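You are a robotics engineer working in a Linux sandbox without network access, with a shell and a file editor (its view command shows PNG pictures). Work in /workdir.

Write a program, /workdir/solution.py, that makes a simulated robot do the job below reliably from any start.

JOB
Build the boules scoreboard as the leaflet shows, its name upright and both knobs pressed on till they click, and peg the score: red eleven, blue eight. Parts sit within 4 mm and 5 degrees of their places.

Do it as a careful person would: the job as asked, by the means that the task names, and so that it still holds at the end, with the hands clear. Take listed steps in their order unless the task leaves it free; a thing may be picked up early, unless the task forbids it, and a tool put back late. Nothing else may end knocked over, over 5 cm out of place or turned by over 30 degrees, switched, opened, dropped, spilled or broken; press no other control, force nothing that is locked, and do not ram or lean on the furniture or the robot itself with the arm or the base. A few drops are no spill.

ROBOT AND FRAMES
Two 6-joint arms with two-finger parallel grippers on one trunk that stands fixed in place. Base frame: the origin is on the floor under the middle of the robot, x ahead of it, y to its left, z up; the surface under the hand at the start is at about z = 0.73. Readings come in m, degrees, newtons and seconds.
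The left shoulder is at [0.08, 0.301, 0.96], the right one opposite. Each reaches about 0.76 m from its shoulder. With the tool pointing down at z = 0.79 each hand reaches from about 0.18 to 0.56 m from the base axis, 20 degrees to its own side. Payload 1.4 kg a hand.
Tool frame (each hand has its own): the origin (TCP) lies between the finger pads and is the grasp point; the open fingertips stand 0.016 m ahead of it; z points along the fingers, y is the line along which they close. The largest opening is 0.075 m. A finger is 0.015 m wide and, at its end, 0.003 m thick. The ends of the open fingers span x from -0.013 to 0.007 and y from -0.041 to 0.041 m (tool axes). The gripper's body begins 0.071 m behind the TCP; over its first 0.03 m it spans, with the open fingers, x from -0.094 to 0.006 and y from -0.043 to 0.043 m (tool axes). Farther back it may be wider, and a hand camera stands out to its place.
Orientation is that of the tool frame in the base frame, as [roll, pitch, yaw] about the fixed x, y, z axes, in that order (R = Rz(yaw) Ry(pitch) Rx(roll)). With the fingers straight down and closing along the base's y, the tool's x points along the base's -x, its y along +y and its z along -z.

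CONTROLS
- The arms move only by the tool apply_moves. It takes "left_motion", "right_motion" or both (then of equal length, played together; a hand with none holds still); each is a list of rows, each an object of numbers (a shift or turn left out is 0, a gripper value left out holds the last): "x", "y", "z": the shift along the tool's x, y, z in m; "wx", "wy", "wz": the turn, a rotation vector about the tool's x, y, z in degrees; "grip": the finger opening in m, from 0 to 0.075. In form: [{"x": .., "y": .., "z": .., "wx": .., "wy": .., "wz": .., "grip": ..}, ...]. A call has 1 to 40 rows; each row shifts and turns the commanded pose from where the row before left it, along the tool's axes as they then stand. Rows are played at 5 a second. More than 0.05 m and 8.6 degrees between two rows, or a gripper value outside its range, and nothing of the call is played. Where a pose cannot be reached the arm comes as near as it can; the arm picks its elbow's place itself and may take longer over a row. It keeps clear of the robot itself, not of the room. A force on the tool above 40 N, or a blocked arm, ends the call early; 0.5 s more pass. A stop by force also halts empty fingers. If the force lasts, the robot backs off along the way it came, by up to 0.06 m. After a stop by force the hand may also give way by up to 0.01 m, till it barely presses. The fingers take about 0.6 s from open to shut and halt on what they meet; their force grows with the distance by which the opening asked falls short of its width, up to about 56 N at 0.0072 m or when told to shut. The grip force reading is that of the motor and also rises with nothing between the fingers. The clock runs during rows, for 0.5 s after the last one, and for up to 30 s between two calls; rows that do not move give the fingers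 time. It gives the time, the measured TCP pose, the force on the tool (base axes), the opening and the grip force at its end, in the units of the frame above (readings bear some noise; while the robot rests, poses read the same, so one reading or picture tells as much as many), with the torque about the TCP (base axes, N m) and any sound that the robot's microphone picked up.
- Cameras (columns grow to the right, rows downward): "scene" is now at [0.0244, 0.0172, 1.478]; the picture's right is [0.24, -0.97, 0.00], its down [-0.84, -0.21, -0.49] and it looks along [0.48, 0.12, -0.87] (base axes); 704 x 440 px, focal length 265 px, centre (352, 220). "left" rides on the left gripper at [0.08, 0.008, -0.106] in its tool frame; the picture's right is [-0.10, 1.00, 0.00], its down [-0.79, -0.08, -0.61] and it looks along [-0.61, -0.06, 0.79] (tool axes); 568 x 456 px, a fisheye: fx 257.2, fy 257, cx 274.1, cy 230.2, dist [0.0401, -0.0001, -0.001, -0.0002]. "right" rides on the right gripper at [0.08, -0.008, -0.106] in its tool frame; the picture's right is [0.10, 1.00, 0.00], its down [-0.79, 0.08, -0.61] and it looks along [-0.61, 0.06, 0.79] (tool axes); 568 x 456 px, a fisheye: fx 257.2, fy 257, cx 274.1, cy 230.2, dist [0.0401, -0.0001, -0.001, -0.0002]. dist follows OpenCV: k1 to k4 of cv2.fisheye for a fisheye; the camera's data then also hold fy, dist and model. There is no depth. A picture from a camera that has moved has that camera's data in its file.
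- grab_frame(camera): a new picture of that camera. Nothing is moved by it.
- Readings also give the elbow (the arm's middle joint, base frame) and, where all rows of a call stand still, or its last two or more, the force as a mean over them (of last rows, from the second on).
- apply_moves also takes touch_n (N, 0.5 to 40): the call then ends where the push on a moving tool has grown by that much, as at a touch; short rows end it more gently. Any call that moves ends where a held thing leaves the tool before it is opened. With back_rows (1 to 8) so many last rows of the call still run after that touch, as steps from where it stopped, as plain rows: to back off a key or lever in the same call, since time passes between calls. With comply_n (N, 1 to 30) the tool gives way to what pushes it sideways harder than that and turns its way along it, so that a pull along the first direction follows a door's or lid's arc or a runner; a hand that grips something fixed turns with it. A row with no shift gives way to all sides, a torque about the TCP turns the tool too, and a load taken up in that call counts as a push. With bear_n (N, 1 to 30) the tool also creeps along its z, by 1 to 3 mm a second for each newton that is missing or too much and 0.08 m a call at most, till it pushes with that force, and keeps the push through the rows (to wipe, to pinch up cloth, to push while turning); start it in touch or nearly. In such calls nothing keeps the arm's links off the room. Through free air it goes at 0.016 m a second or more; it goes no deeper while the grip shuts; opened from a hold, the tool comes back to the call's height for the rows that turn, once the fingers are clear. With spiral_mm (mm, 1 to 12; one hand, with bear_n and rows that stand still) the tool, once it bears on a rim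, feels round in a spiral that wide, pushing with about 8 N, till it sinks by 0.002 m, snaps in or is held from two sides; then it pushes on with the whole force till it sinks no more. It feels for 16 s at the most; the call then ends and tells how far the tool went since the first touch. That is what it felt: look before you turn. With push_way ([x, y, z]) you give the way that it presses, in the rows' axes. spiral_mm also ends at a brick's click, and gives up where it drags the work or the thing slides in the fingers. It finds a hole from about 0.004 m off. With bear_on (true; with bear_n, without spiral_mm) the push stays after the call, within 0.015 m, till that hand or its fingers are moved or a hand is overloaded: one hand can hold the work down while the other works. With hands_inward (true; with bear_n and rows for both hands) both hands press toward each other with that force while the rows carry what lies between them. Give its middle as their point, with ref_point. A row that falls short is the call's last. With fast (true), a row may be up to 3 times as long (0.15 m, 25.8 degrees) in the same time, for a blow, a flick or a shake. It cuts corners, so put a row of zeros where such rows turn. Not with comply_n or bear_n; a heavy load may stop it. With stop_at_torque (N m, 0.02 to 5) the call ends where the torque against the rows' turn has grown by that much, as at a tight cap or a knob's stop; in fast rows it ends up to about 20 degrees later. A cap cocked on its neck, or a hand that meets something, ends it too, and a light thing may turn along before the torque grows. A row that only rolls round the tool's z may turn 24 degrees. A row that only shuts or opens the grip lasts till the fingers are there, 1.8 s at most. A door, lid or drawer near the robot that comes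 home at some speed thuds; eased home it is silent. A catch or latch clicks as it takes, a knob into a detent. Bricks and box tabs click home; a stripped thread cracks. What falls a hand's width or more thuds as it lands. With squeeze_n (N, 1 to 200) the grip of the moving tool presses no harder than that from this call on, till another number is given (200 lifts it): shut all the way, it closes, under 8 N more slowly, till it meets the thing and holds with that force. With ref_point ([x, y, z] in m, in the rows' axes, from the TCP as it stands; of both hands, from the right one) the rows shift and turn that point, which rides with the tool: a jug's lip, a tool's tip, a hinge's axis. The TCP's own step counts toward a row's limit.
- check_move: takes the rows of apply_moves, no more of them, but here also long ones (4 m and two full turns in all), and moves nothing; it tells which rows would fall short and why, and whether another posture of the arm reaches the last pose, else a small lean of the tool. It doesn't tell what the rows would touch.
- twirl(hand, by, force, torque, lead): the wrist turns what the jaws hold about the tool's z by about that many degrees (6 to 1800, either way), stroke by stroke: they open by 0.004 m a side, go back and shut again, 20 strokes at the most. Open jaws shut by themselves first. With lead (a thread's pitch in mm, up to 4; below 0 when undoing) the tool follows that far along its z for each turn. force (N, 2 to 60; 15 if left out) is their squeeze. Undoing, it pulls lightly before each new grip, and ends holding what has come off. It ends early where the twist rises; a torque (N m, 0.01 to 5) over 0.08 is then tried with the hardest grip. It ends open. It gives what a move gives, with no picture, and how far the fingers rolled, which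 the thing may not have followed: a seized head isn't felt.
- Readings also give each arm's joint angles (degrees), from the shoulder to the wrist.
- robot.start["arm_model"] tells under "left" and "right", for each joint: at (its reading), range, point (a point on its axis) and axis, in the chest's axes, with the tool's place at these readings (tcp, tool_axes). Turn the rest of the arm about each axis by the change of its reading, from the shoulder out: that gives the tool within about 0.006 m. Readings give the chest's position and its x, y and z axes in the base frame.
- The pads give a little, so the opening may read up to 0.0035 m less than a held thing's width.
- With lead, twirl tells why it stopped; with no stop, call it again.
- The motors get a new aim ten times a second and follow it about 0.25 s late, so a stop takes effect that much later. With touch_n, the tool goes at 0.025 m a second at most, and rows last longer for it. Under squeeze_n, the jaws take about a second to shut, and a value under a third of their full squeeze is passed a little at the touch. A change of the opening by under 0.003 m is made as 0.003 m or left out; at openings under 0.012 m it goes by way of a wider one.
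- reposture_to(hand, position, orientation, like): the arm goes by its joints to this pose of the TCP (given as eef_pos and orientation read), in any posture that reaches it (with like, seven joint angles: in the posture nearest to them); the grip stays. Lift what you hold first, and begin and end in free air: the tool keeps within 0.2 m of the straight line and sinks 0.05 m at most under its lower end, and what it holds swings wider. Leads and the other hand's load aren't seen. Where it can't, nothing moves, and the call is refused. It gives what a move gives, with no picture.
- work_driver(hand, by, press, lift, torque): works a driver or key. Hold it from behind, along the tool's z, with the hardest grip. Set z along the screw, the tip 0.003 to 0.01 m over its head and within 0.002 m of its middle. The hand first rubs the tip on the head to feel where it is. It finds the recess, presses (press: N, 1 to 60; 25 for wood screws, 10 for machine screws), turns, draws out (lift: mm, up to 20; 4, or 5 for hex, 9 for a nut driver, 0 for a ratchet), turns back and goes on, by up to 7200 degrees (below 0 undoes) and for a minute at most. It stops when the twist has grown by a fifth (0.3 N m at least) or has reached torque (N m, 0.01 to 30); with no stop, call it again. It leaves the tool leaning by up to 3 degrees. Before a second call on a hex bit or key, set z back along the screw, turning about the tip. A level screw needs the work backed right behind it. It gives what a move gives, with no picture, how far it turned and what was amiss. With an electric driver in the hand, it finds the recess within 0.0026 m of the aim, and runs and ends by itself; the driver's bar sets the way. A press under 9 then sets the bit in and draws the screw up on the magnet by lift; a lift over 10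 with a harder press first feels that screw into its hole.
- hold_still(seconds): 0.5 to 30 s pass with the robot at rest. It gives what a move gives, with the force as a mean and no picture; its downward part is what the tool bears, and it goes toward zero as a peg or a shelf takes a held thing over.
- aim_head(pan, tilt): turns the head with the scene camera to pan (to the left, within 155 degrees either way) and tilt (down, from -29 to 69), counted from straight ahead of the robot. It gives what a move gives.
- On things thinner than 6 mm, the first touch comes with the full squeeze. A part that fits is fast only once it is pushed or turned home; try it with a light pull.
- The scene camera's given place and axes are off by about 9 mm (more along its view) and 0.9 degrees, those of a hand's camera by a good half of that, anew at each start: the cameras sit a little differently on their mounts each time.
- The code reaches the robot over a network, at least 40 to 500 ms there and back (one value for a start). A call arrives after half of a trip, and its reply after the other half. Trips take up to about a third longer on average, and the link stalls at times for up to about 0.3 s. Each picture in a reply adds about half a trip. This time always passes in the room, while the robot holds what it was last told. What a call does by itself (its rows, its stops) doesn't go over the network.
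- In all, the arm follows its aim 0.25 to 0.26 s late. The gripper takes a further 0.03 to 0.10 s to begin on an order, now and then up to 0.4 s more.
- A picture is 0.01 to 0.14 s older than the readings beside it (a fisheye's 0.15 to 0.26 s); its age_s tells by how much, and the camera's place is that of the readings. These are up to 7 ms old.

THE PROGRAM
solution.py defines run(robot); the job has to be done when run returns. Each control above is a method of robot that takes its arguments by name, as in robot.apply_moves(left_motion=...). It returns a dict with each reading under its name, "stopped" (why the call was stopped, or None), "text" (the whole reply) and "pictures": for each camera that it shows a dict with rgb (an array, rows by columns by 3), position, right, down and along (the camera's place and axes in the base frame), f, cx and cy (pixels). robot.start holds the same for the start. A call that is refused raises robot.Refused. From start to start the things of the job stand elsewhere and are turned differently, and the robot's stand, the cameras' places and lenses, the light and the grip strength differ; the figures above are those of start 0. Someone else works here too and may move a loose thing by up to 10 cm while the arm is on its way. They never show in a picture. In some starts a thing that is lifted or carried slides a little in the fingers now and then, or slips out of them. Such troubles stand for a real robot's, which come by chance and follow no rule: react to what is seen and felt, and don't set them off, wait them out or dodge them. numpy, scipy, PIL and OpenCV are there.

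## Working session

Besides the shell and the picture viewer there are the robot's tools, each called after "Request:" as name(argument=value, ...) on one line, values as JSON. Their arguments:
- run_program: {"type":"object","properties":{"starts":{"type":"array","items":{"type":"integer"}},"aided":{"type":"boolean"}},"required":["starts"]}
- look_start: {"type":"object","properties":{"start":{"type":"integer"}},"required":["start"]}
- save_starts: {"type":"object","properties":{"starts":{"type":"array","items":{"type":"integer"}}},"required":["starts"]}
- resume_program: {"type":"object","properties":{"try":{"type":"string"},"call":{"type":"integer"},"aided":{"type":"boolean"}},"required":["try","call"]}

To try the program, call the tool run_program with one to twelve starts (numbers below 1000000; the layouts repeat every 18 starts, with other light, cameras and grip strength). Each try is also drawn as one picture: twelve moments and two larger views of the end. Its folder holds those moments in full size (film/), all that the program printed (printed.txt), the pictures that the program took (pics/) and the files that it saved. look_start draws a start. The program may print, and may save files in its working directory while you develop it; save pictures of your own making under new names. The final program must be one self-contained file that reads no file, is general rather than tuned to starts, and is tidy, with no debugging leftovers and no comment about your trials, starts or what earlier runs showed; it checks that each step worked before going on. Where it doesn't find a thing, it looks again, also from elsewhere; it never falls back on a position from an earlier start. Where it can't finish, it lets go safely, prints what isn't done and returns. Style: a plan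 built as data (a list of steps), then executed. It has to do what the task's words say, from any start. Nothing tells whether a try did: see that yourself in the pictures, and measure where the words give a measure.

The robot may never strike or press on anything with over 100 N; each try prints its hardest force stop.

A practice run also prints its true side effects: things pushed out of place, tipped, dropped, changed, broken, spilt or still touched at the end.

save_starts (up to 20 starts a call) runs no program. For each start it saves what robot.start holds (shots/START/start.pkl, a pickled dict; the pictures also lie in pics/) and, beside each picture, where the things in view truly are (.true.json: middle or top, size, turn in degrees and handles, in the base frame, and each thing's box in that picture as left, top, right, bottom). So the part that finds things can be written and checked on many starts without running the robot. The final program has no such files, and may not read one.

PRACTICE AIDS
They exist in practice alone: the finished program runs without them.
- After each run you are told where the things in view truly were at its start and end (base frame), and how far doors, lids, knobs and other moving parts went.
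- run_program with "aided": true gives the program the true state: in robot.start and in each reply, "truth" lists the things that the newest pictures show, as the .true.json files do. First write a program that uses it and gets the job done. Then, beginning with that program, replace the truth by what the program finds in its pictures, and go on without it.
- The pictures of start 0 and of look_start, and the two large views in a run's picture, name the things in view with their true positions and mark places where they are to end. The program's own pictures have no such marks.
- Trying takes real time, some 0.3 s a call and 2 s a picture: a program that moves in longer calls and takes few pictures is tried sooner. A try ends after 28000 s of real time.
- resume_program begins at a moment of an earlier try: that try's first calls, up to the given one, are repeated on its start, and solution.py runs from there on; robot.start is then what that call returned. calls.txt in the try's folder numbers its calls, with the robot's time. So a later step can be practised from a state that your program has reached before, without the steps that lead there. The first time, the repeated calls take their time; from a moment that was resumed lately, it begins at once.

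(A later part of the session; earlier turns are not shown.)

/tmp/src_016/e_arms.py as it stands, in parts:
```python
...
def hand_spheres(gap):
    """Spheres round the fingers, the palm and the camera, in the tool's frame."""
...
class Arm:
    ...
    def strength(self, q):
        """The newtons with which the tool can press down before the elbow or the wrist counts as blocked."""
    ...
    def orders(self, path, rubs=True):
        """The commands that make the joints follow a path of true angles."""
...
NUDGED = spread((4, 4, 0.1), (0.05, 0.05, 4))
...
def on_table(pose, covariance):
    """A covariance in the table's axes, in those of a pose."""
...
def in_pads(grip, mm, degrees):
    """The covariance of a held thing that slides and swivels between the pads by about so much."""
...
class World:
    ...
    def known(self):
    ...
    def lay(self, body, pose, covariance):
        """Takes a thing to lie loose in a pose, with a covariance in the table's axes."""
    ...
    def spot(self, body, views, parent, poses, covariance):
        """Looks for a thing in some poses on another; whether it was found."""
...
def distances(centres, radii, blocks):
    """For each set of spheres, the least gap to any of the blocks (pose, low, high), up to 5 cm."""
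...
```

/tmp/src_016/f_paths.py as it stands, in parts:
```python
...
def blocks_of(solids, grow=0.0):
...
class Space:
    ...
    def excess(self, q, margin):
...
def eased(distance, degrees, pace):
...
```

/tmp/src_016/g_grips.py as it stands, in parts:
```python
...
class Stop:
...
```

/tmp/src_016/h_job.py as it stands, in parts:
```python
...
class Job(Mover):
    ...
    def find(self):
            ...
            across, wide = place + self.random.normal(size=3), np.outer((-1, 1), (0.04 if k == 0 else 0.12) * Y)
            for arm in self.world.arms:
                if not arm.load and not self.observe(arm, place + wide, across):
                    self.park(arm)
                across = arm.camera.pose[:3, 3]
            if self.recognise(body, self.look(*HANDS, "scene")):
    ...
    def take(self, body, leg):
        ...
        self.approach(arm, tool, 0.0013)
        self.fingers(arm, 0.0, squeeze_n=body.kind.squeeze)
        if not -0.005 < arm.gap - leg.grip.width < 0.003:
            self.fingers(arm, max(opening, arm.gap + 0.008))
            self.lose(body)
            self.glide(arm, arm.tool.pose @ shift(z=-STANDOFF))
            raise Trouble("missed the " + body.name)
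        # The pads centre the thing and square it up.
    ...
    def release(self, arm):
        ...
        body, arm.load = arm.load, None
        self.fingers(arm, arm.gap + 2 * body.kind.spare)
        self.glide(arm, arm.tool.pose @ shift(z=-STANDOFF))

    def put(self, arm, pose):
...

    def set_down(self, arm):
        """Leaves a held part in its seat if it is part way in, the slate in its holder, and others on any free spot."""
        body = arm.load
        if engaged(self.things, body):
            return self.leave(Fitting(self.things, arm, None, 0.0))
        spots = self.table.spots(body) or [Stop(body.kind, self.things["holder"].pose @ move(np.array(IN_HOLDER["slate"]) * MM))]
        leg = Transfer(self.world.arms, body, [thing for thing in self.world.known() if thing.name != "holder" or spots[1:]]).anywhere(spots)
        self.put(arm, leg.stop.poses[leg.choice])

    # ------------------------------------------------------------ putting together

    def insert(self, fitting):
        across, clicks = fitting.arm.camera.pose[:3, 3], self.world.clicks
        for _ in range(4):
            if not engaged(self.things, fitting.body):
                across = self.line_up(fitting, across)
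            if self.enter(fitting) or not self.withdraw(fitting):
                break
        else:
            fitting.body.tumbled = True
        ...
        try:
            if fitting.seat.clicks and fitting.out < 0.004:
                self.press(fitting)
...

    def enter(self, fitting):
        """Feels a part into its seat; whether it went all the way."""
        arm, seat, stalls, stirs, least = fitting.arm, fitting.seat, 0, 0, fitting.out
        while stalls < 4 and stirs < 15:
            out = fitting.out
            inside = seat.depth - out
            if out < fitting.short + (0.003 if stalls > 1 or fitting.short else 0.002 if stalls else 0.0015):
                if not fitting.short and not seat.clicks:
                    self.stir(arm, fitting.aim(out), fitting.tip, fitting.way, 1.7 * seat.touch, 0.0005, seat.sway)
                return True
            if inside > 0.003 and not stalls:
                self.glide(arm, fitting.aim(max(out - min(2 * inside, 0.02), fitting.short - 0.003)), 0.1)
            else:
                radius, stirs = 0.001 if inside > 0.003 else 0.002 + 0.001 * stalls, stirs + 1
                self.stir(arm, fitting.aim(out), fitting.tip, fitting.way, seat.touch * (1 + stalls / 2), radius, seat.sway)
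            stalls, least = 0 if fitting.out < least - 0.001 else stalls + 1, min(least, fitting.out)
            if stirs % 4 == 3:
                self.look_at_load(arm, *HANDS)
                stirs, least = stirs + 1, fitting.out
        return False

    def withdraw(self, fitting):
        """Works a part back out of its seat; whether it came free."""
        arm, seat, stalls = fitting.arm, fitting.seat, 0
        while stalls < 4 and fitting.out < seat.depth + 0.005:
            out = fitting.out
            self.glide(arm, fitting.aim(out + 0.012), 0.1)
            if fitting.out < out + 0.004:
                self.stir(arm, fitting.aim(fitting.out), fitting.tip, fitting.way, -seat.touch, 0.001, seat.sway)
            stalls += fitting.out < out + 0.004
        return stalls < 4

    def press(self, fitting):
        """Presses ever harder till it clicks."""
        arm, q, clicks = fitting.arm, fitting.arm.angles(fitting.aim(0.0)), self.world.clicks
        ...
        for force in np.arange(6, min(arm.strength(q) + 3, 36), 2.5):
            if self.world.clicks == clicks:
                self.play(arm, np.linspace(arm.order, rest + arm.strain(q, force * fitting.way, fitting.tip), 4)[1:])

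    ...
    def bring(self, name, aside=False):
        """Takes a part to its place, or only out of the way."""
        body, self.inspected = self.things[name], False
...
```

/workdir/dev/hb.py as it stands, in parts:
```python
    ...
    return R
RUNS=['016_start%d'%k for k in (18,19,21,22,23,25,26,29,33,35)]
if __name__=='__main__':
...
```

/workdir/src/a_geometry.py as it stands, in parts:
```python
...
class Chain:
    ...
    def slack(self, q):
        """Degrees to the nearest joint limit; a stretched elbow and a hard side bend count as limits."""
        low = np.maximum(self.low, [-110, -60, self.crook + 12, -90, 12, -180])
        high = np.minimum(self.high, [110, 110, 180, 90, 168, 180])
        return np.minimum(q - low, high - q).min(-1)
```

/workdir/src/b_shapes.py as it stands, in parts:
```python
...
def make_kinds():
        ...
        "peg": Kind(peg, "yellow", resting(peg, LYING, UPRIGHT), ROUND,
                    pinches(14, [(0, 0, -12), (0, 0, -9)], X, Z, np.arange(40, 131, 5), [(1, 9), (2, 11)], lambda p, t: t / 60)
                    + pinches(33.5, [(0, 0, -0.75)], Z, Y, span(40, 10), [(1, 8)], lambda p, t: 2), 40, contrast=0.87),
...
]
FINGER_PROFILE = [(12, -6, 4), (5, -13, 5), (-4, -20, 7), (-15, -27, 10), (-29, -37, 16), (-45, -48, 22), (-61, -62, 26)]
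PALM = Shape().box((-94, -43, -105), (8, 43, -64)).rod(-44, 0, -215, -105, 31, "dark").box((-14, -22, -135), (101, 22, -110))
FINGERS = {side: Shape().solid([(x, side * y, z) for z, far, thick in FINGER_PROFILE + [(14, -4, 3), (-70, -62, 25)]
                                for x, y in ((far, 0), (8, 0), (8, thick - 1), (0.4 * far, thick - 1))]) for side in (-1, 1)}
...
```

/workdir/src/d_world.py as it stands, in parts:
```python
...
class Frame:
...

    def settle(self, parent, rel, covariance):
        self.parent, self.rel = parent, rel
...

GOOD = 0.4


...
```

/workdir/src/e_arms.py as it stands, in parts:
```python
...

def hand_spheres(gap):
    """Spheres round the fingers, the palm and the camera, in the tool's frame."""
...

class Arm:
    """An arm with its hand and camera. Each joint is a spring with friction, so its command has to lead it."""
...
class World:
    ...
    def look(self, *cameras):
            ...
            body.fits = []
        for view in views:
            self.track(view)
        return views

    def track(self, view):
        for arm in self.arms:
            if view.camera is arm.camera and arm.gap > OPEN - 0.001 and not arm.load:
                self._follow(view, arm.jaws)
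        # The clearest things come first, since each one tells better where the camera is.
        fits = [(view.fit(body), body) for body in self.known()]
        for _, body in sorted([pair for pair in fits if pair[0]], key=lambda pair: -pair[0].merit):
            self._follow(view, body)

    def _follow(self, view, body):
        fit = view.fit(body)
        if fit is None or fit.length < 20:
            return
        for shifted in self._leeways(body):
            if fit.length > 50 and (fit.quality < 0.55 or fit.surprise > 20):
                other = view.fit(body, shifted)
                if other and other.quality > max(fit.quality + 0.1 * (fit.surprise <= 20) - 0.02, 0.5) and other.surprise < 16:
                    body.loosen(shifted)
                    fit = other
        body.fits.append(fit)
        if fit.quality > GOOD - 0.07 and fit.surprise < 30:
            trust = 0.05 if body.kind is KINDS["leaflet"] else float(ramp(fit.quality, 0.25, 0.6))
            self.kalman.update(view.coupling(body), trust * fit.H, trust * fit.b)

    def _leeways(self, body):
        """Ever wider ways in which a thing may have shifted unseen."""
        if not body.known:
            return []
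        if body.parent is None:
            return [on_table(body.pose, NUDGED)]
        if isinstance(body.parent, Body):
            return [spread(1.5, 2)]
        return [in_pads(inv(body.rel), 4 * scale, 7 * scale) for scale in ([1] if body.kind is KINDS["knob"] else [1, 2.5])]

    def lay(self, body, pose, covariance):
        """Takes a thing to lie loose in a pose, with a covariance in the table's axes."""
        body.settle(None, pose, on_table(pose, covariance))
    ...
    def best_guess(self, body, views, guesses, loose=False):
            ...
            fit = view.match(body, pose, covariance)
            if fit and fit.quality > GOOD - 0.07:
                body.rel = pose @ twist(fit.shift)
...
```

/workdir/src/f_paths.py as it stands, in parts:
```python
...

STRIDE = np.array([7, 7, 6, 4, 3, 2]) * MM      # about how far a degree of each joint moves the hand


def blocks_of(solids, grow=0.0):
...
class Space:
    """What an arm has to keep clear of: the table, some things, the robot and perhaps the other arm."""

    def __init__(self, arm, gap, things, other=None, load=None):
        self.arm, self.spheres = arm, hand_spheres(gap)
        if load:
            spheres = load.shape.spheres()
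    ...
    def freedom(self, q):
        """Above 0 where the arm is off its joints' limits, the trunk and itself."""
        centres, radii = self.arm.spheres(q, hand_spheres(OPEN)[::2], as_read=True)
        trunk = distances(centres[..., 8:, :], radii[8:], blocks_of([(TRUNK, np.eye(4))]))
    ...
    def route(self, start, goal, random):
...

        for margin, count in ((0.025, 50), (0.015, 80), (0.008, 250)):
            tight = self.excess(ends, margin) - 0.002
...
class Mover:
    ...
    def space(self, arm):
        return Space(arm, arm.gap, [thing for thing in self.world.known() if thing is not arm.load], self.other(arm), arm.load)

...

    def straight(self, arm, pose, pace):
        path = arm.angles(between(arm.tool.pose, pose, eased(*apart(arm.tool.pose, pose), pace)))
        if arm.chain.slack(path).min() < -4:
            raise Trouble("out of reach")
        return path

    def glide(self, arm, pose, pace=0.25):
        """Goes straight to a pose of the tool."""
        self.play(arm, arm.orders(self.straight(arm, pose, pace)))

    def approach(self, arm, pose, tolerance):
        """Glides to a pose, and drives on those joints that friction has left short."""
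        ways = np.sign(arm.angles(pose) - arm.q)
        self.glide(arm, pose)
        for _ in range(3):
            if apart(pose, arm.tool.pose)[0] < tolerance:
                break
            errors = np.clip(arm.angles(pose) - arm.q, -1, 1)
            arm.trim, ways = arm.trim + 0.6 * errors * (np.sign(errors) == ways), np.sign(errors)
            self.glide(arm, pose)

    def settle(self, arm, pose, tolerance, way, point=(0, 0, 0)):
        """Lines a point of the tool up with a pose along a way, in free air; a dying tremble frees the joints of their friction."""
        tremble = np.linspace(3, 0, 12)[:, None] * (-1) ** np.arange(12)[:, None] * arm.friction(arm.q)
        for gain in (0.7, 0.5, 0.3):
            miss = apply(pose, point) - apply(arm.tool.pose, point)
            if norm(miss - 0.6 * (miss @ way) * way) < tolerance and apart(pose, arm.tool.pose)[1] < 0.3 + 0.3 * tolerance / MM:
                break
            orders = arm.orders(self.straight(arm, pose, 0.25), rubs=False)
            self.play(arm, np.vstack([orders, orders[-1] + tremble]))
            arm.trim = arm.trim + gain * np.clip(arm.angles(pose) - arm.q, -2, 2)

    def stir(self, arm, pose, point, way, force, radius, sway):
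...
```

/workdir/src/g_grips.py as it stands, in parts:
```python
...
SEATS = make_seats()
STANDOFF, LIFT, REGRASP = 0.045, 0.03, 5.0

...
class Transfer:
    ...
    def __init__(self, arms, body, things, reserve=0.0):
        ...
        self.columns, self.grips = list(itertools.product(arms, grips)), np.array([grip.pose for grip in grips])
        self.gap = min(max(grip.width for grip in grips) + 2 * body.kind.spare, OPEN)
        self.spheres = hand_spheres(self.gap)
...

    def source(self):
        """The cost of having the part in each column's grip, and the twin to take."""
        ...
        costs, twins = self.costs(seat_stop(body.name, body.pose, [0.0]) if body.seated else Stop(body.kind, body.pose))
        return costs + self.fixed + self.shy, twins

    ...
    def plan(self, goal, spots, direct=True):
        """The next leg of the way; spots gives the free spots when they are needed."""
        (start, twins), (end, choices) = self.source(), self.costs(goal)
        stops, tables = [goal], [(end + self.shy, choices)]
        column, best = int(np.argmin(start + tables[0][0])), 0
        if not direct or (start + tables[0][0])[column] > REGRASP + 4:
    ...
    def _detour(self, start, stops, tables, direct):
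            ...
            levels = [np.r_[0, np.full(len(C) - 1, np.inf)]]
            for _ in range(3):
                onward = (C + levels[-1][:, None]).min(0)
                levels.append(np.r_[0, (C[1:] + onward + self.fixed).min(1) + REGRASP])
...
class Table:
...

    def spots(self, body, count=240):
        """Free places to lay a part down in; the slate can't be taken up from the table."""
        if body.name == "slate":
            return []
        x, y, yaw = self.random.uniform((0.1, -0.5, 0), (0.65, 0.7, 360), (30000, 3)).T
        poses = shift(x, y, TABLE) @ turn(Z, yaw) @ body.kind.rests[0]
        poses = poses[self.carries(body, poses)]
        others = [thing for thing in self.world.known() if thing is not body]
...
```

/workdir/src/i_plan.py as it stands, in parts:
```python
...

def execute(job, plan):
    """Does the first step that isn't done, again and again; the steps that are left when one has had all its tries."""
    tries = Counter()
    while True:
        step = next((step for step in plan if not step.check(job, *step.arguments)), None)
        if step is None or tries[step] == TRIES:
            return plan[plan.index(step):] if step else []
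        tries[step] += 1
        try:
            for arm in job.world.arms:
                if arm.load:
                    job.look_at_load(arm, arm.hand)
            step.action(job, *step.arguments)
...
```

View /workdir/pics/a.png

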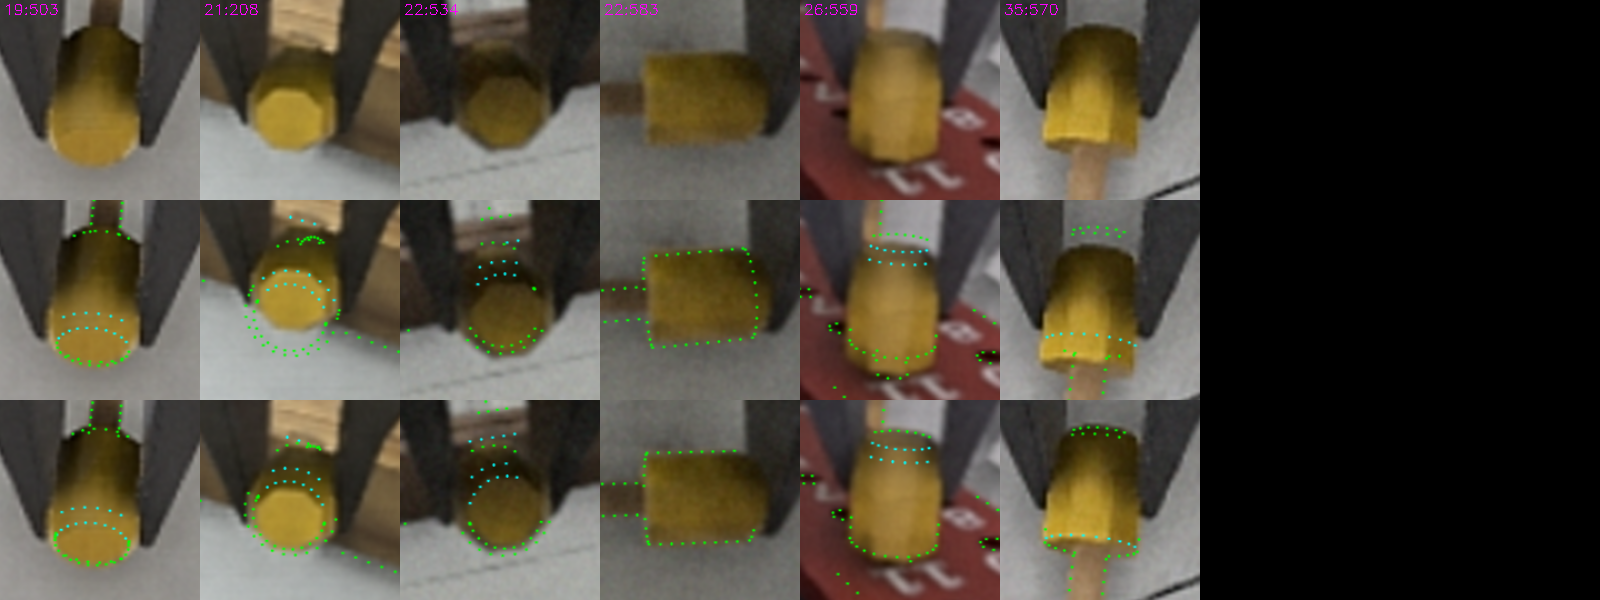

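```bash
cd /workdir; cat > /tmp/ed.py <<'E'
def sub(f,a,b,n=1):
    f='/workdir/src/'+[g for g in __import__('os').listdir('/workdir/src') if g.startswith(f+'_')][0]
    s=open(f).read(); assert s.count(a)>=1,(f,a); assert n!=1 or s.count(a)==1,('many',a); open(f,'w').write(s.replace(a,b))
def cut(f,a,z,b):
    """replaces from a up to (not including) z"""
    f='/workdir/src/'+[g for g in __import__('os').listdir('/workdir/src') if g.startswith(f+'_')][0]
    s=open(f).read(); assert s.count(a)==1,(f,a,s.count(a)); i=s.index(a); j=s.index(z,i+1) if z else len(s); open(f,'w').write(s[:i]+b+s[j:])
E
python - <<'E'
import sys; sys.path.insert(0,'/tmp')
from ed import *
cut('e','''        for view in views:
            self.track(view)
        return views
''','    def lay(self','''        for view in views:
            self.track(view)
        for arm in self.arms:
            if arm.load:
                self._follow_load(arm.load, sorted(views, key=lambda view: view.camera is not arm.camera))
        return views

    def track(self, view):
        for arm in self.arms:
            if view.camera is arm.camera and arm.gap > OPEN - 0.001 and not arm.load:
                self._learn(view, arm.jaws, view.fit(arm.jaws))
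        # The clearest things come first, since each one tells better where the camera is.
        fits = [(view.fit(body), body) for body in self.known() if all(body is not arm.load for arm in self.arms)]
        for _, body in sorted([pair for pair in fits if pair[0]], key=lambda pair: -pair[0].merit):
            self._follow(view, body)

    def _learn(self, view, body, fit):
        if fit and fit.length >= 20:
            body.fits.append(fit)
            if fit.quality > FAIR and fit.surprise < 30:
                trust = 0.05 if body.kind is KINDS["leaflet"] else float(ramp(fit.quality, 0.25, 0.6))
                self.kalman.update(view.coupling(body), trust * fit.H, trust * fit.b)

    def _follow(self, view, body):
        """Matches a thing that may have been nudged."""
        fit = view.fit(body)
        if fit and fit.length > 50 and (fit.quality < 0.55 or fit.surprise > 20):
            leeway = spread(1.5, 2) if body.parent else on_table(body.pose, NUDGED)
            other = view.fit(body, leeway)
            if other and other.quality > max(fit.quality + 0.1 * (fit.surprise <= 20) - 0.02, 0.5) and other.surprise < 16:
                body.loosen(leeway)
                fit = other
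        self._learn(view, body, fit)

    def _follow_load(self, body, views):
        """Matches a held thing, which is only taken to have slid where the pictures together clearly speak for that."""
        doubts = {view: view.doubt(body) for view in views}

        def story(order, leeway):
            pose, surprise = body.pose, 0.0
            for view in order:
                fit = view.match(body, pose, leeway + doubts[view])
                if fit and fit.length >= 20 and fit.quality > FAIR:
                    pose, surprise = pose @ twist(fit.shift), surprise + fit.surprise
                    leeway = np.linalg.solve(np.eye(6) + leeway @ fit.H, leeway)
            fits = filter(None, (view.match(body, pose, 0.2 * doubts[view]) for view in views))
            return sum(fit.merit for fit in fits) - 0.1 * surprise, pose, leeway

        fits = filter(None, (view.fit(body) for view in views))
        if any(fit.length > 40 and (fit.quality < 0.6 or fit.surprise > 12) for fit in fits):
            slides = [story(order, in_pads(inv(body.rel), 4 * scale, 7 * scale))
                      for scale in (1, 2.5) for order in itertools.permutations(views)]
            merit, pose, leeway = max(slides, key=lambda slide: slide[0])
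            if merit > story(views, np.zeros((6, 6)))[0] + 1.6:
                body.rel = inv(body.parent.pose) @ pose
                body.loosen(leeway)
        for view in views:
            self._learn(view, body, view.fit(body))

''')
sub('e','if fit and fit.quality > GOOD - 0.07:','if fit and fit.quality > FAIR:')
sub('d','GOOD = 0.4\n','FAIR, GOOD = 0.33, 0.4      # the qualities from which a match is heeded, and speaks for a thing\n')
E
grep -n "_leeways\|GOOD" src/*.py; python - <<'E'
import pickle
s=pickle.load(open('/workdir/shots/0/start.pkl','rb')); print(s['arm_model']['left']['range'],s['arm_model']['right']['range'])
E
cd dev; python -c "
from w import *
w=ideal(0); c=w.arms[0].chain; print(c.crook,c.upper,c.fore,c.neck,c.tool,c.base,c.stub)"; cat u10.py
```

```text
src/d_world.py:138:FAIR, GOOD = 0.33, 0.4      # the qualities from which a match is heeded, and speaks for a thing
src/d_world.py:154:        return (self.quality - GOOD) * math.sqrt(min(self.length, 400))
[[-148.0, 173.0], [-88.0, 118.0], [0.0, 0.0], [2.0, 175.0], [-88.0, 88.0], [2.0, 178.0], [-118.0, 118.0]] [[-148.0, 173.0], [-88.0, 118.0], [0.0, 0.0], [2.0, 175.0], [-88.0, 88.0], [2.0, 178.0], [-118.0, 118.0]]
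13.76110922341417 0.2640294055545056 0.2522694987508398 0.07400369723550293 [0.044  0.     0.1663] [0.0599 0.2999 0.9599] 0.020008927896760967
from w import *
def near(ch,q,gap):
    class A: pass
    a=A(); a.chain=ch; a.joints=A(); a.joints.q=a.q=np.zeros(6); a.joints.values=np.zeros(3)
    sp=hand_spheres(gap); c,r=Arm.spheres(a,q,sp,True)
    d=distances(c[8:,None],r[8:,None],blocks_of([(TRUNK,np.eye(4))])); k=d.argmin()
    return '%.0f@%s(z%.2f)'%(d[k]*1e3,(sp[k-5]*1e3).round().astype(int).tolist() if k>=5 else 'arm%d'%k,c[8+k,2]),d[k]
for run in [d[14:] for d in sorted(glob.glob('/workdir/runs/01[0-6]_*'))]:
    if not os.path.exists('/workdir/runs/%s/log.pkl'%run): continue
    st,C,N=calls(run)
    for h in HANDS:
        ch,J=joint_log(run,h); best=[]; 
        for k,j in J.items():
            if not j['rows']: continue
            t=C[k][2]['text']; gap=C[k][2][h+'_finger_gap']
            if 'out of reach' in t:
                import re
                m=re.search(r'row (\d+): ([^)]*)',t[t.index('out of reach'):]); r=int(m.group(1))
                print(run,k,h,'read',near(ch,j['q'],gap)[0],'cmd',[near(ch,p,gap)[0] for p in j['path'][max(r-2,0):r]],m.group(2)[:60]); break
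            best.append(min((near(ch,p,gap)[::-1] for p in j['path'][-2:]))+(k,))
        if best and min(best)[0]<0.02: print('   ok',run,h,min(best)[1:])
```

```bash
cd /workdir/dev; python - <<'E'
from w import *
import re
A=[];B=[];L=[]
for r in (18,19,22,25,26,29,33,35):
    run='016_start%d'%r; st,C,N=calls(run); lines=open('/workdir/runs/%s/trace.txt'%run).read().split('\n'); mode=None
    for l in lines:
        p=l.split()
        if len(p)<4: p=re.sub(r'^(\d{4})',r'\1 ',l).split()
        if len(p)<4: continue
        if p[3]=='take': mode='take'; name=' '.join(p[4:6])
        elif p[3]=='fingers' and p[4]=='0.0': mode='lift'
        elif p[3] in('put','insert','release','lose'): mode=None
        elif p[3]=='glide' and mode:
            k=int(p[0]); h=[h for h in HANDS if h+'_motion' in C[k][1]][0]; F=C[k][2][h+'_force']
            (A if mode=='take' else L).append((F[2],r,k,name,F))
for S in (A,L):
    print(np.percentile([a[0] for a in S],[0,5,50,90,95,99,100]).round(1),len(S))
    for a in sorted(S)[-14:]: print('  ',a[1:])
E
```

```text
[-3.7 -2.   1.7  4.5  7.3 11.7 19.4] 296
   (35, 564, 'second peg', [-2.4, 2.8, 7.4])
   (19, 225, 'name bar', [-3.1, 4.9, 7.6])
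   (25, 482, 'name bar', [-6.7, 0.1, 7.6])
   (35, 565, 'second peg', [-3.5, 2.4, 8.6])
   (18, 589, 'first peg', [-6.7, -3.8, 9.1])
   (33, 180, 'name bar', [-4.9, 4.6, 10.2])
   (19, 226, 'name bar', [-2.6, 6.7, 10.4])
   (35, 566, 'second peg', [-4.9, 1.3, 10.4])
   (19, 227, 'name bar', [-3.7, 7.2, 10.5])
   (33, 181, 'name bar', [-5.0, 6.7, 10.6])
   (33, 182, 'name bar', [-5.7, 6.9, 11.6])
   (18, 590, 'first peg', [-9.9, -5.5, 13.0])
   (18, 591, 'first peg', [-13.9, -7.2, 17.9])
   (18, 592, 'first peg', [-13.5, -5.9, 19.4])
[-7.7 -6.9 -2.9 -1.9 -1.5 -0.9 -0.7] 124
   (18, 838, 'first peg', [0.2, 0.2, -1.9])
   (18, 1173, 'first peg', [0.4, -1.0, -1.9])
   (19, 85, 'red post', [0.2, -0.1, -1.9])
   (18, 813, 'first peg', [-0.1, 1.4, -1.8])
   (18, 865, 'first peg', [1.4, 1.0, -1.8])
   (19, 423, 'chalk left', [4.0, -1.3, -1.8])
   (19, 529, 'first peg', [0.3, 1.0, -1.8])
   (18, 503, 'jack right', [-0.1, -0.1, -1.5])
   (18, 978, 'first peg', [0.1, 0.0, -1.5])
   (18, 1202, 'first peg', [2.4, 1.1, -1.5])
   (22, 581, 'second peg', [-2.2, 3.7, -1.4])
   (18, 445, 'chalk right', [-4.7, -1.6, -1.1])
   (22, 450, 'chalk left', [-3.0, 3.3, -0.8])
   (29, 757, 'second knob', [-0.7, 0.4, -0.7])
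```

```bash
cd /workdir; python - <<'E'
import sys; sys.path.insert(0,'/tmp')
from ed import *
sub('a','''        low = np.maximum(self.low, [-110, -60, self.crook + 12, -90, 12, -180])
        high = np.minimum(self.high, [110, 110, 180, 90, 168, 180])
        return np.minimum(q - low, high - q).min(-1)
''','''        low = np.maximum(self.low, [-110, -60, self.crook + 12, -90, 18, -180])
        high = np.minimum(self.high, [110, 110, 180, 90, 162, 180])
        return np.minimum(q - low, high - q).min(-1)

    def can_follow(self, path):
        """Whether a path of joint angles keeps within the joints' ranges, and has no jumps."""
        within = (path > self.low - 1) & (path < self.high + 1) & (path[:, 2:3] > self.crook + 3)
        return within.all() and (np.abs(np.diff(path, axis=0)) < 20).all()
''')
sub('b','FINGER_PROFILE = [(12, -6, 4), (5, -13, 5),','FINGER_PROFILE = [(14, -5, 3), (6, -12, 5),')
sub('b','FINGER_PROFILE + [(14, -4, 3), (-70, -62, 25)]','FINGER_PROFILE + [(-70, -62, 25)]')
sub('b','np.arange(40, 131, 5), [(1, 9), (2, 11)], lambda p, t: t / 60)','np.arange(40, 131, 5), [(1, 9), (2, 11), (3, 12)], lambda p, t: t / 60)')
cut('e','def hand_spheres(gap):','class Arm:','''def hand_spheres(*gaps):
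    """Spheres round the fingers at some openings, the palm and the camera, in the tool's frame."""
    rows = []
    for gap, (z, far, thick), side in itertools.product(gaps, FINGER_PROFILE, (-1, 1)):
        rows += [(x, side * (gap / MM + thick) / 2, z, thick / 2) for x in np.linspace(far + thick / 2, 8 - thick / 2, 3)]
    rows += [(x, y, -85, 25) for x in (-73, -43, -13) for y in (-23, 0, 23)]
    rows += [(-44, 0, z, 38) for z in (-125, -155, -185)]
    rows += [(x, 0, -122, 19) for x in (5, 30, 55)] + [(86, y, -117, 21) for y in (-7, 7)]
    return np.array(rows) * MM


def hand_berth():
    """The spheres that the robot keeps off its own body; it gives the back of the palm a wider berth."""
    spheres = hand_spheres(OPEN)
    spheres[:, 3] += 0.012 * (spheres[:, 0] < -0.07)
    return spheres[(spheres[:, 3] > 0.018) | (np.arange(len(spheres)) % 3 == 0)]


''')
sub('f','''    def __init__(self, arm, gap, things, other=None, load=None):
        self.arm, self.spheres = arm, hand_spheres(gap)
''','''    BERTH = hand_berth()

    def __init__(self, arm, gaps, things, other=None, load=None):
        self.arm, self.spheres = arm, hand_spheres(*gaps)
''')
sub('f','''perhaps the other arm."""

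    BERTH''','''perhaps the other arm."""
    BERTH''')
sub('f','hand_spheres(OPEN)[::2], as_read=True','self.BERTH, as_read=True')
sub('f','((0.025, 50), (0.015, 80), (0.008, 250))','((0.025, 50), (0.015, 80), (0.008, 250), (0.002, 400))')
sub('f','return Space(arm, arm.gap, [thing','return Space(arm, [arm.gap], [thing')
cut('f','    def straight(self','    def settle(self','''    def straight(self, arm, pose, pace):
        path = arm.angles(between(arm.tool.pose, pose, eased(*apart(arm.tool.pose, pose), pace)))
        if not arm.chain.can_follow(np.vstack([arm.q, path]) + arm.joints.q - arm.q):
            raise NoWay("out of reach")
        return path

    def glide(self, arm, pose, pace=0.25):
        """Goes straight to a pose of the tool; the last reply."""
        return self.play(arm, arm.orders(self.straight(arm, pose, pace)))

    def approach(self, arm, pose, tolerance):
        """Glides to a pose, and drives on those joints that friction has left short, unless the table is met."""
        ways = np.sign(arm.angles(pose) - arm.q)
        for _ in range(4):
            if self.glide(arm, pose)[arm.hand + "_force"][2] > 6:
                return self.relax(arm)
            if apart(pose, arm.tool.pose)[0] < tolerance:
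                return
            errors = np.clip(arm.angles(pose) - arm.q, -1, 1)
            arm.trim, ways = arm.trim + 0.6 * errors * (np.sign(errors) == ways), np.sign(errors)

    def back_off(self, arm):
        """Draws open fingers back from a thing, or slides them off it aslant where there is no room for that."""
        space, turns = self.space(arm), turn(Y, [0, 25, -25, 50, -50, 75, -75])
        poses = arm.tool.pose @ turns @ shift(z=-STANDOFF) @ inv(turns)
        for k in np.argsort(space.excess(arm.angles(poses), -0.003) < 0, kind="stable"):
            try:
                return self.glide(arm, poses[k])
            except NoWay:
                continue

''')
sub('f','''STRIDE = np.array([7, 7, 6, 4, 3, 2]) * MM      # about how far a degree of each joint moves the hand
''','''STRIDE = np.array([7, 7, 6, 4, 3, 2]) * MM      # about how far a degree of each joint moves the hand
STANDOFF = 0.045                                # from where the fingers go straight to a thing
''')
sub('g','STANDOFF, LIFT, REGRASP = 0.045, 0.03, 5.0','LIFT, REGRASP = 0.03, 5.0')
cut('g','        self.gap = min(max(grip.width','    def source(self)','''        self.widths = np.array([grip.width for grip in grips])
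        bulky = hand_spheres()
        fits = distances(apply(self.grips, bulky[:, :3]), bulky[:, 3], blocks_of([(body.shape, np.eye(4))])) > 0.003
        self.fixed = np.tile([grip.cost if fit else np.inf for grip, fit in zip(grips, fits)], 2)
        for failed, pose in body.failures:
            self.fixed += np.concatenate([3 * (arm is failed) * ramp(apart(pose, self.grips)[1], 45, 0) for arm in arms])
        # Limits are eased for a part in the hand, which never sits quite as it was planned.
        self.reserve, self.ease = (-2.0, 0.002) if self.holder else (reserve, 0.0)
        if self.holder:
            self.fixed[[len(grips) - 1, -1]] = np.inf

    def costs(self, stop, exact=True, wanted=None):
        """The cost of each column at a stop, and its best pose; only exact ones heed what is in the way."""
        tools = stop.poses[:, None] @ self.grips
        wanted = np.ones(len(self.columns), bool) if wanted is None else wanted
        table = np.full((len(tools), 2, len(self.grips)), np.inf)
        for (k, some), width in itertools.product(enumerate(wanted.reshape(2, -1)), np.unique(self.widths)):
            rows, columns = np.nonzero((tools[..., 2, 2] < 0.35) & some & (self.widths == width))
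            if len(rows):
                table[rows, k, columns] = self._costs(self.arms[k], width, tools[rows, columns], stop.outs[rows], stop, exact)
        table = table.reshape(len(tools), -1) + stop.slides[:, None] / 0.012
        return table.min(0), table.argmin(0)

    def _costs(self, arm, width, tools, outs, stop, exact):
        """The cost of tool poses at a stop: of the worst place on the part's way out and on the open fingers' way back."""
        opening, things = min(width + 2 * self.body.kind.spare, OPEN), stop.things or self.things
        spaces = Space(arm, [width, opening], things), Space(arm, [opening], things)
        lowest = (tools[:, 2, :3] @ spaces[1].spheres[:, :3].T - spaces[1].spheres[:, 3]).min(-1) + tools[:, 2, 3]
        cost = np.where(lowest > TABLE - 0.0005 - self.ease, 0.0, np.inf)
        for back, out in [(0, 0), (0, 1), (1, 0), (0, 0.2), (0.4, 0), (0, 0.5)][:6 if exact else 2]:
            live, space = np.isfinite(cost), spaces[back > 0]
            q = arm.angles(move(out * outs[live]) @ tools[live] @ shift(z=-back * STANDOFF))
            slack = arm.chain.slack(q) - self.reserve
            here = np.where(slack > 4, 2 * ramp(slack, 22, 4) + np.abs(q[:, 4] - 90) / 60 + np.abs(q[:, 5]) / 200, np.inf)
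            k = np.isfinite(here)
            if stop.pressed and not back + out:
                here[k] += 12 * ramp(arm.strength(q[k]), 28, 12)
            if exact and k.any():
                gaps, freedom = space.gaps(q[k], tips_down=True), space.freedom(q[k]) - 0.001 * self.reserve
                clear = (gaps > 0.001 - self.ease) & (freedom > 0)
                here[k] += np.where(clear, 2 * ramp(gaps, 0.012, 0) + ramp(freedom, 0.015, 0), np.inf)
            cost[live] = np.maximum(cost[live], here)
        return cost

''')
sub('g','return costs + self.fixed + self.shy, twins','return costs + self.fixed, twins')
sub('g','''        (start, twins), (end, choices) = self.source(), self.costs(goal)
        stops, tables = [goal], [(end + self.shy, choices)]
''','''        (start, twins), stops, tables = self.source(), [goal], [self.costs(goal)]
''')
sub('g','''    def spots(self, body, count=240):
        """Free places to lay a part down in; the slate can't be taken up from the table."""
        if body.name == "slate":
            return []
''','''    def spots(self, body, count=240, rest=None):
        """Free places to lay a part down in, by default in its usual way; the slate can't be taken up from the table."""
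        if body.name == "slate" and rest is None:
            return []
''')
sub('g','turn(Z, yaw) @ body.kind.rests[0]\n','turn(Z, yaw) @ (body.kind.rests[0] if rest is None else rest)\n')

# ---- job
sub('h','''        self.fingers(arm, 0.0, squeeze_n=body.kind.squeeze)
        if not -0.005 < arm.gap - leg.grip.width < 0.003:
            self.fingers(arm, max(opening, arm.gap + 0.008))
            self.lose(body)
            self.glide(arm, arm.tool.pose @ shift(z=-STANDOFF))
''','''        if self.fingers(arm, 0.0, squeeze_n=body.kind.squeeze)["stopped"]:
            self.fingers(arm, 0.0, squeeze_n=min(body.kind.squeeze, 7))
            self.fingers(arm, 0.0, squeeze_n=body.kind.squeeze)
        if not -0.005 < arm.gap - leg.grip.width < 0.003:
            self.fingers(arm, max(opening, arm.gap + 0.008))
            self.lose(body)
            self.back_off(arm)
''')
sub('h','''        self.fingers(arm, arm.gap + 2 * body.kind.spare)
        self.glide(arm, arm.tool.pose @ shift(z=-STANDOFF))
''','''        self.fingers(arm, arm.gap + 2 * body.kind.spare)
        self.back_off(arm)
''')
cut('h','    def set_down(self','    # ------------------------------------------------------------ putting','''    def set_down(self, arm):
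        """Leaves a held part in its seat if it is part way in, the slate in its holder, and others on a free spot."""
        body, holder = arm.load, self.things["holder"]
        if engaged(self.things, body):
            return self.leave(Fitting(self.things, arm, None, 0.0))
        try:
            if body.name == "slate":
                slot = Stop(body.kind, holder.pose @ move(np.array(IN_HOLDER["slate"]) * MM))
                leg = Transfer(self.world.arms, body, set(self.world.known()) - {holder}).anywhere([slot])
            else:
                leg = self.next_leg(body, aside=True)[1]
        except NoGrip:
            # It is lowered to the table as it hangs from the hand.
            spheres, tool, body.tumbled = self.space(arm).spheres, hand_axes(lean=15), True
            tool = shift(z=0.002 - (apply(tool, spheres[:, :3])[:, 2] - spheres[:, 3]).min()) @ tool
            leg = Transfer(self.world.arms, body, self.world.known()).anywhere(self.table.spots(body, rest=tool @ inv(arm.hold)))
        self.put(arm, leg.stop.poses[leg.choice])

''')
sub('h','''        for _ in range(4):
            if not engaged(self.things, fitting.body):''','''        for _ in range(3):
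            if not engaged(self.things, fitting.body):''')
sub('h','if fitting.seat.clicks and fitting.out < 0.004:','if fitting.seat.clicks and fitting.out < 0.006:')
cut('h','    def enter(self','    def withdraw(self','''    def enter(self, fitting):
        """Feels a part into its seat; whether it went in far enough to be let go."""
        arm, seat, stalls, stirs, least = fitting.arm, fitting.seat, 0, 0, fitting.out
        while stalls < 4 and stirs < 15:
            out = fitting.out
            inside = seat.depth - out
            if misfit(self.things, fitting.body)[1] > 0.009:
                return False
            if out < fitting.short + (0.003 if stalls > 1 or fitting.short else 0.002 if stalls else 0.0015):
                if not fitting.short and not seat.clicks:
                    self.bed(fitting)
                return True
            if inside > 0.003 and not stalls:
                self.glide(arm, fitting.aim(max(out - min(2 * inside, 0.02), fitting.short - 0.003)), 0.1)
            else:
                radius, stirs = 0.001 if inside > 0.003 else 0.002 + 0.001 * stalls, stirs + 1
                self.stir(arm, fitting.aim(out), fitting.tip, fitting.way, seat.touch * (1 + stalls / 2), radius, seat.sway)
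            stalls, least = 0 if fitting.out < least - 0.001 else stalls + 1, min(least, fitting.out)
            if stirs % 4 == 3:
                self.look_at_load(arm, *HANDS)
                stirs, least = stirs + 1, fitting.out
        return engaged(self.things, fitting.body) and fitting.out < max(*seat.slides, min(seat.depth / 2, 0.015))

    def bed(self, fitting):
        """Bears on a part till it goes no deeper."""
        for _ in range(4):
            out = fitting.out
            self.stir(fitting.arm, fitting.aim(out), fitting.tip, fitting.way, 1.7 * fitting.seat.touch, 0.0005, fitting.seat.sway)
            if fitting.out > out - 0.001:
                break

''')
sub('h','''        """Presses ever harder till it clicks."""''','''        """Presses ever harder till it clicks, as long as something holds against it."""''')
sub('h','''            if self.world.clicks == clicks:
                self.play''','''            if self.world.clicks == clicks and fitting.out > -0.005 - 0.0004 * force:
                self.play''')
sub('h','''        for arm in self.world.arms:
            if arm.load not in (None, body):
                self.set_down(arm)
        if body.seated''','''        for arm in self.world.arms:
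            if arm.load and not arm.load.name == name == "slate":
                self.set_down(arm)
        if body.seated''')
sub('h','''        """Takes a part to its place, or only out of the way."""''','''        """Takes a part to its place, or only out of the way; one that is still in the hand is taken anew if it can be."""''')
cut('i','def execute(job, plan):','        try:','''def execute(job, plan):
    """Does the first step that isn't done, again and again; the steps that are left when one has had all its tries."""
    tries, farthest = Counter(), 0
    while True:
        left = list(itertools.dropwhile(lambda step: step.check(job, *step.arguments), plan))
        if len(plan) - len(left) > farthest:
            tries, farthest = Counter(), len(plan) - len(left)
        if not left or tries[left[0]] == TRIES:
            return left
        step = left[0]
        tries[step] += 1
''')
E
grep -n "Space(" src/*.py; sed -n '/def place/,/def clear_site/p' src/h_job.py
```

```text
src/f_paths.py:106:        return Space(arm, [arm.gap], [thing for thing in self.world.known() if thing is not arm.load], self.other(arm), arm.load)
src/g_grips.py:105:        spaces = Space(arm, [width, opening], things), Space(arm, [opening], things)
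    def place(self, name):
        """Brings a part to its place; where no grip does, the things that lie nearest to it are moved."""
        try:
            self.bring(name)
        except NoGrip:
            body = self.things[name]
            for arm in self.world.arms:
                if arm.load:
                    self.set_down(arm)
            near = [other for other in self.table.loose() if other is not body and self.world.crowded(body, body.pose, 0.05, [other])]
            if near:
                self.bring(near[self.random.integers(len(near))].name, aside=True)
            raise

    def clear_site(self):
```

```bash
cd /workdir; ls; wc -l src/*; cat dev/build.sh; cat /tmp/ed.py; ls dev runs | head -80
```

```text
dev
pics
runs
shots
solution.py
src
start0
survey
   222 src/a_geometry.py
   290 src/b_shapes.py
   103 src/c_picture.py
   266 src/d_world.py
   378 src/e_arms.py
   228 src/f_paths.py
   277 src/g_grips.py
   490 src/h_job.py
    65 src/i_plan.py
  2319 total
#!/bin/bash
cd /workdir
if [ -n "$1" ]; then cat src/[a-z]_*.py dev/trace.py dev/$1.py > solution.py; else cat src/[a-z]_*.py > solution.py; fi
python -c "import solution" && rm -rf __pycache__
def sub(f,a,b,n=1):
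    f='/workdir/src/'+[g for g in __import__('os').listdir('/workdir/src') if g.startswith(f+'_')][0]
    s=open(f).read(); assert s.count(a)>=1,(f,a); assert n!=1 or s.count(a)==1,('many',a); open(f,'w').write(s.replace(a,b))
def cut(f,a,z,b):
    """replaces from a up to (not including) z"""
    f='/workdir/src/'+[g for g in __import__('os').listdir('/workdir/src') if g.startswith(f+'_')][0]
    s=open(f).read(); assert s.count(a)==1,(f,a,s.count(a)); i=s.index(a); j=s.index(z,i+1) if z else len(s); open(f,'w').write(s[:i]+b+s[j:])
dev:
C004.pkl
an2.py
ba.py
ba004.pkl
build.sh
cam.py
dv.py
dv2.py
ex1.py
ex2.py
exlib.py
fake.py
fing.pkl
fing.py
fo.py
fr.py
hb.py
hb2.py
hb3.py
hb4.py
k.py
kin.py
lib.py
logwrap.py
mk.py
mont.py
off.py
q.py
s.py
selfmap.py
shape.py
site_t.py
sm.py
sm2.py
src_t.py
stat.pkl
survey.py
t.py
t1.py
t10.py
t11.py
t12.py
t13.py
t2.py
t3.py
t4.py
t5.py
t6.py
t7.py
t8.py
t9.py
tr
trace.py
u1.py
u10.py
u11.py
u12.py
u13.py
u14.py
u2.py
u3.py
u4.py
u5.py
u6.py
u7.py
u8.py
u9.py
v.py
w.py
w0.py
x1.py
x2.py
x3.py

runs:
002_start1
003_start1
004_start1
005_start0
```

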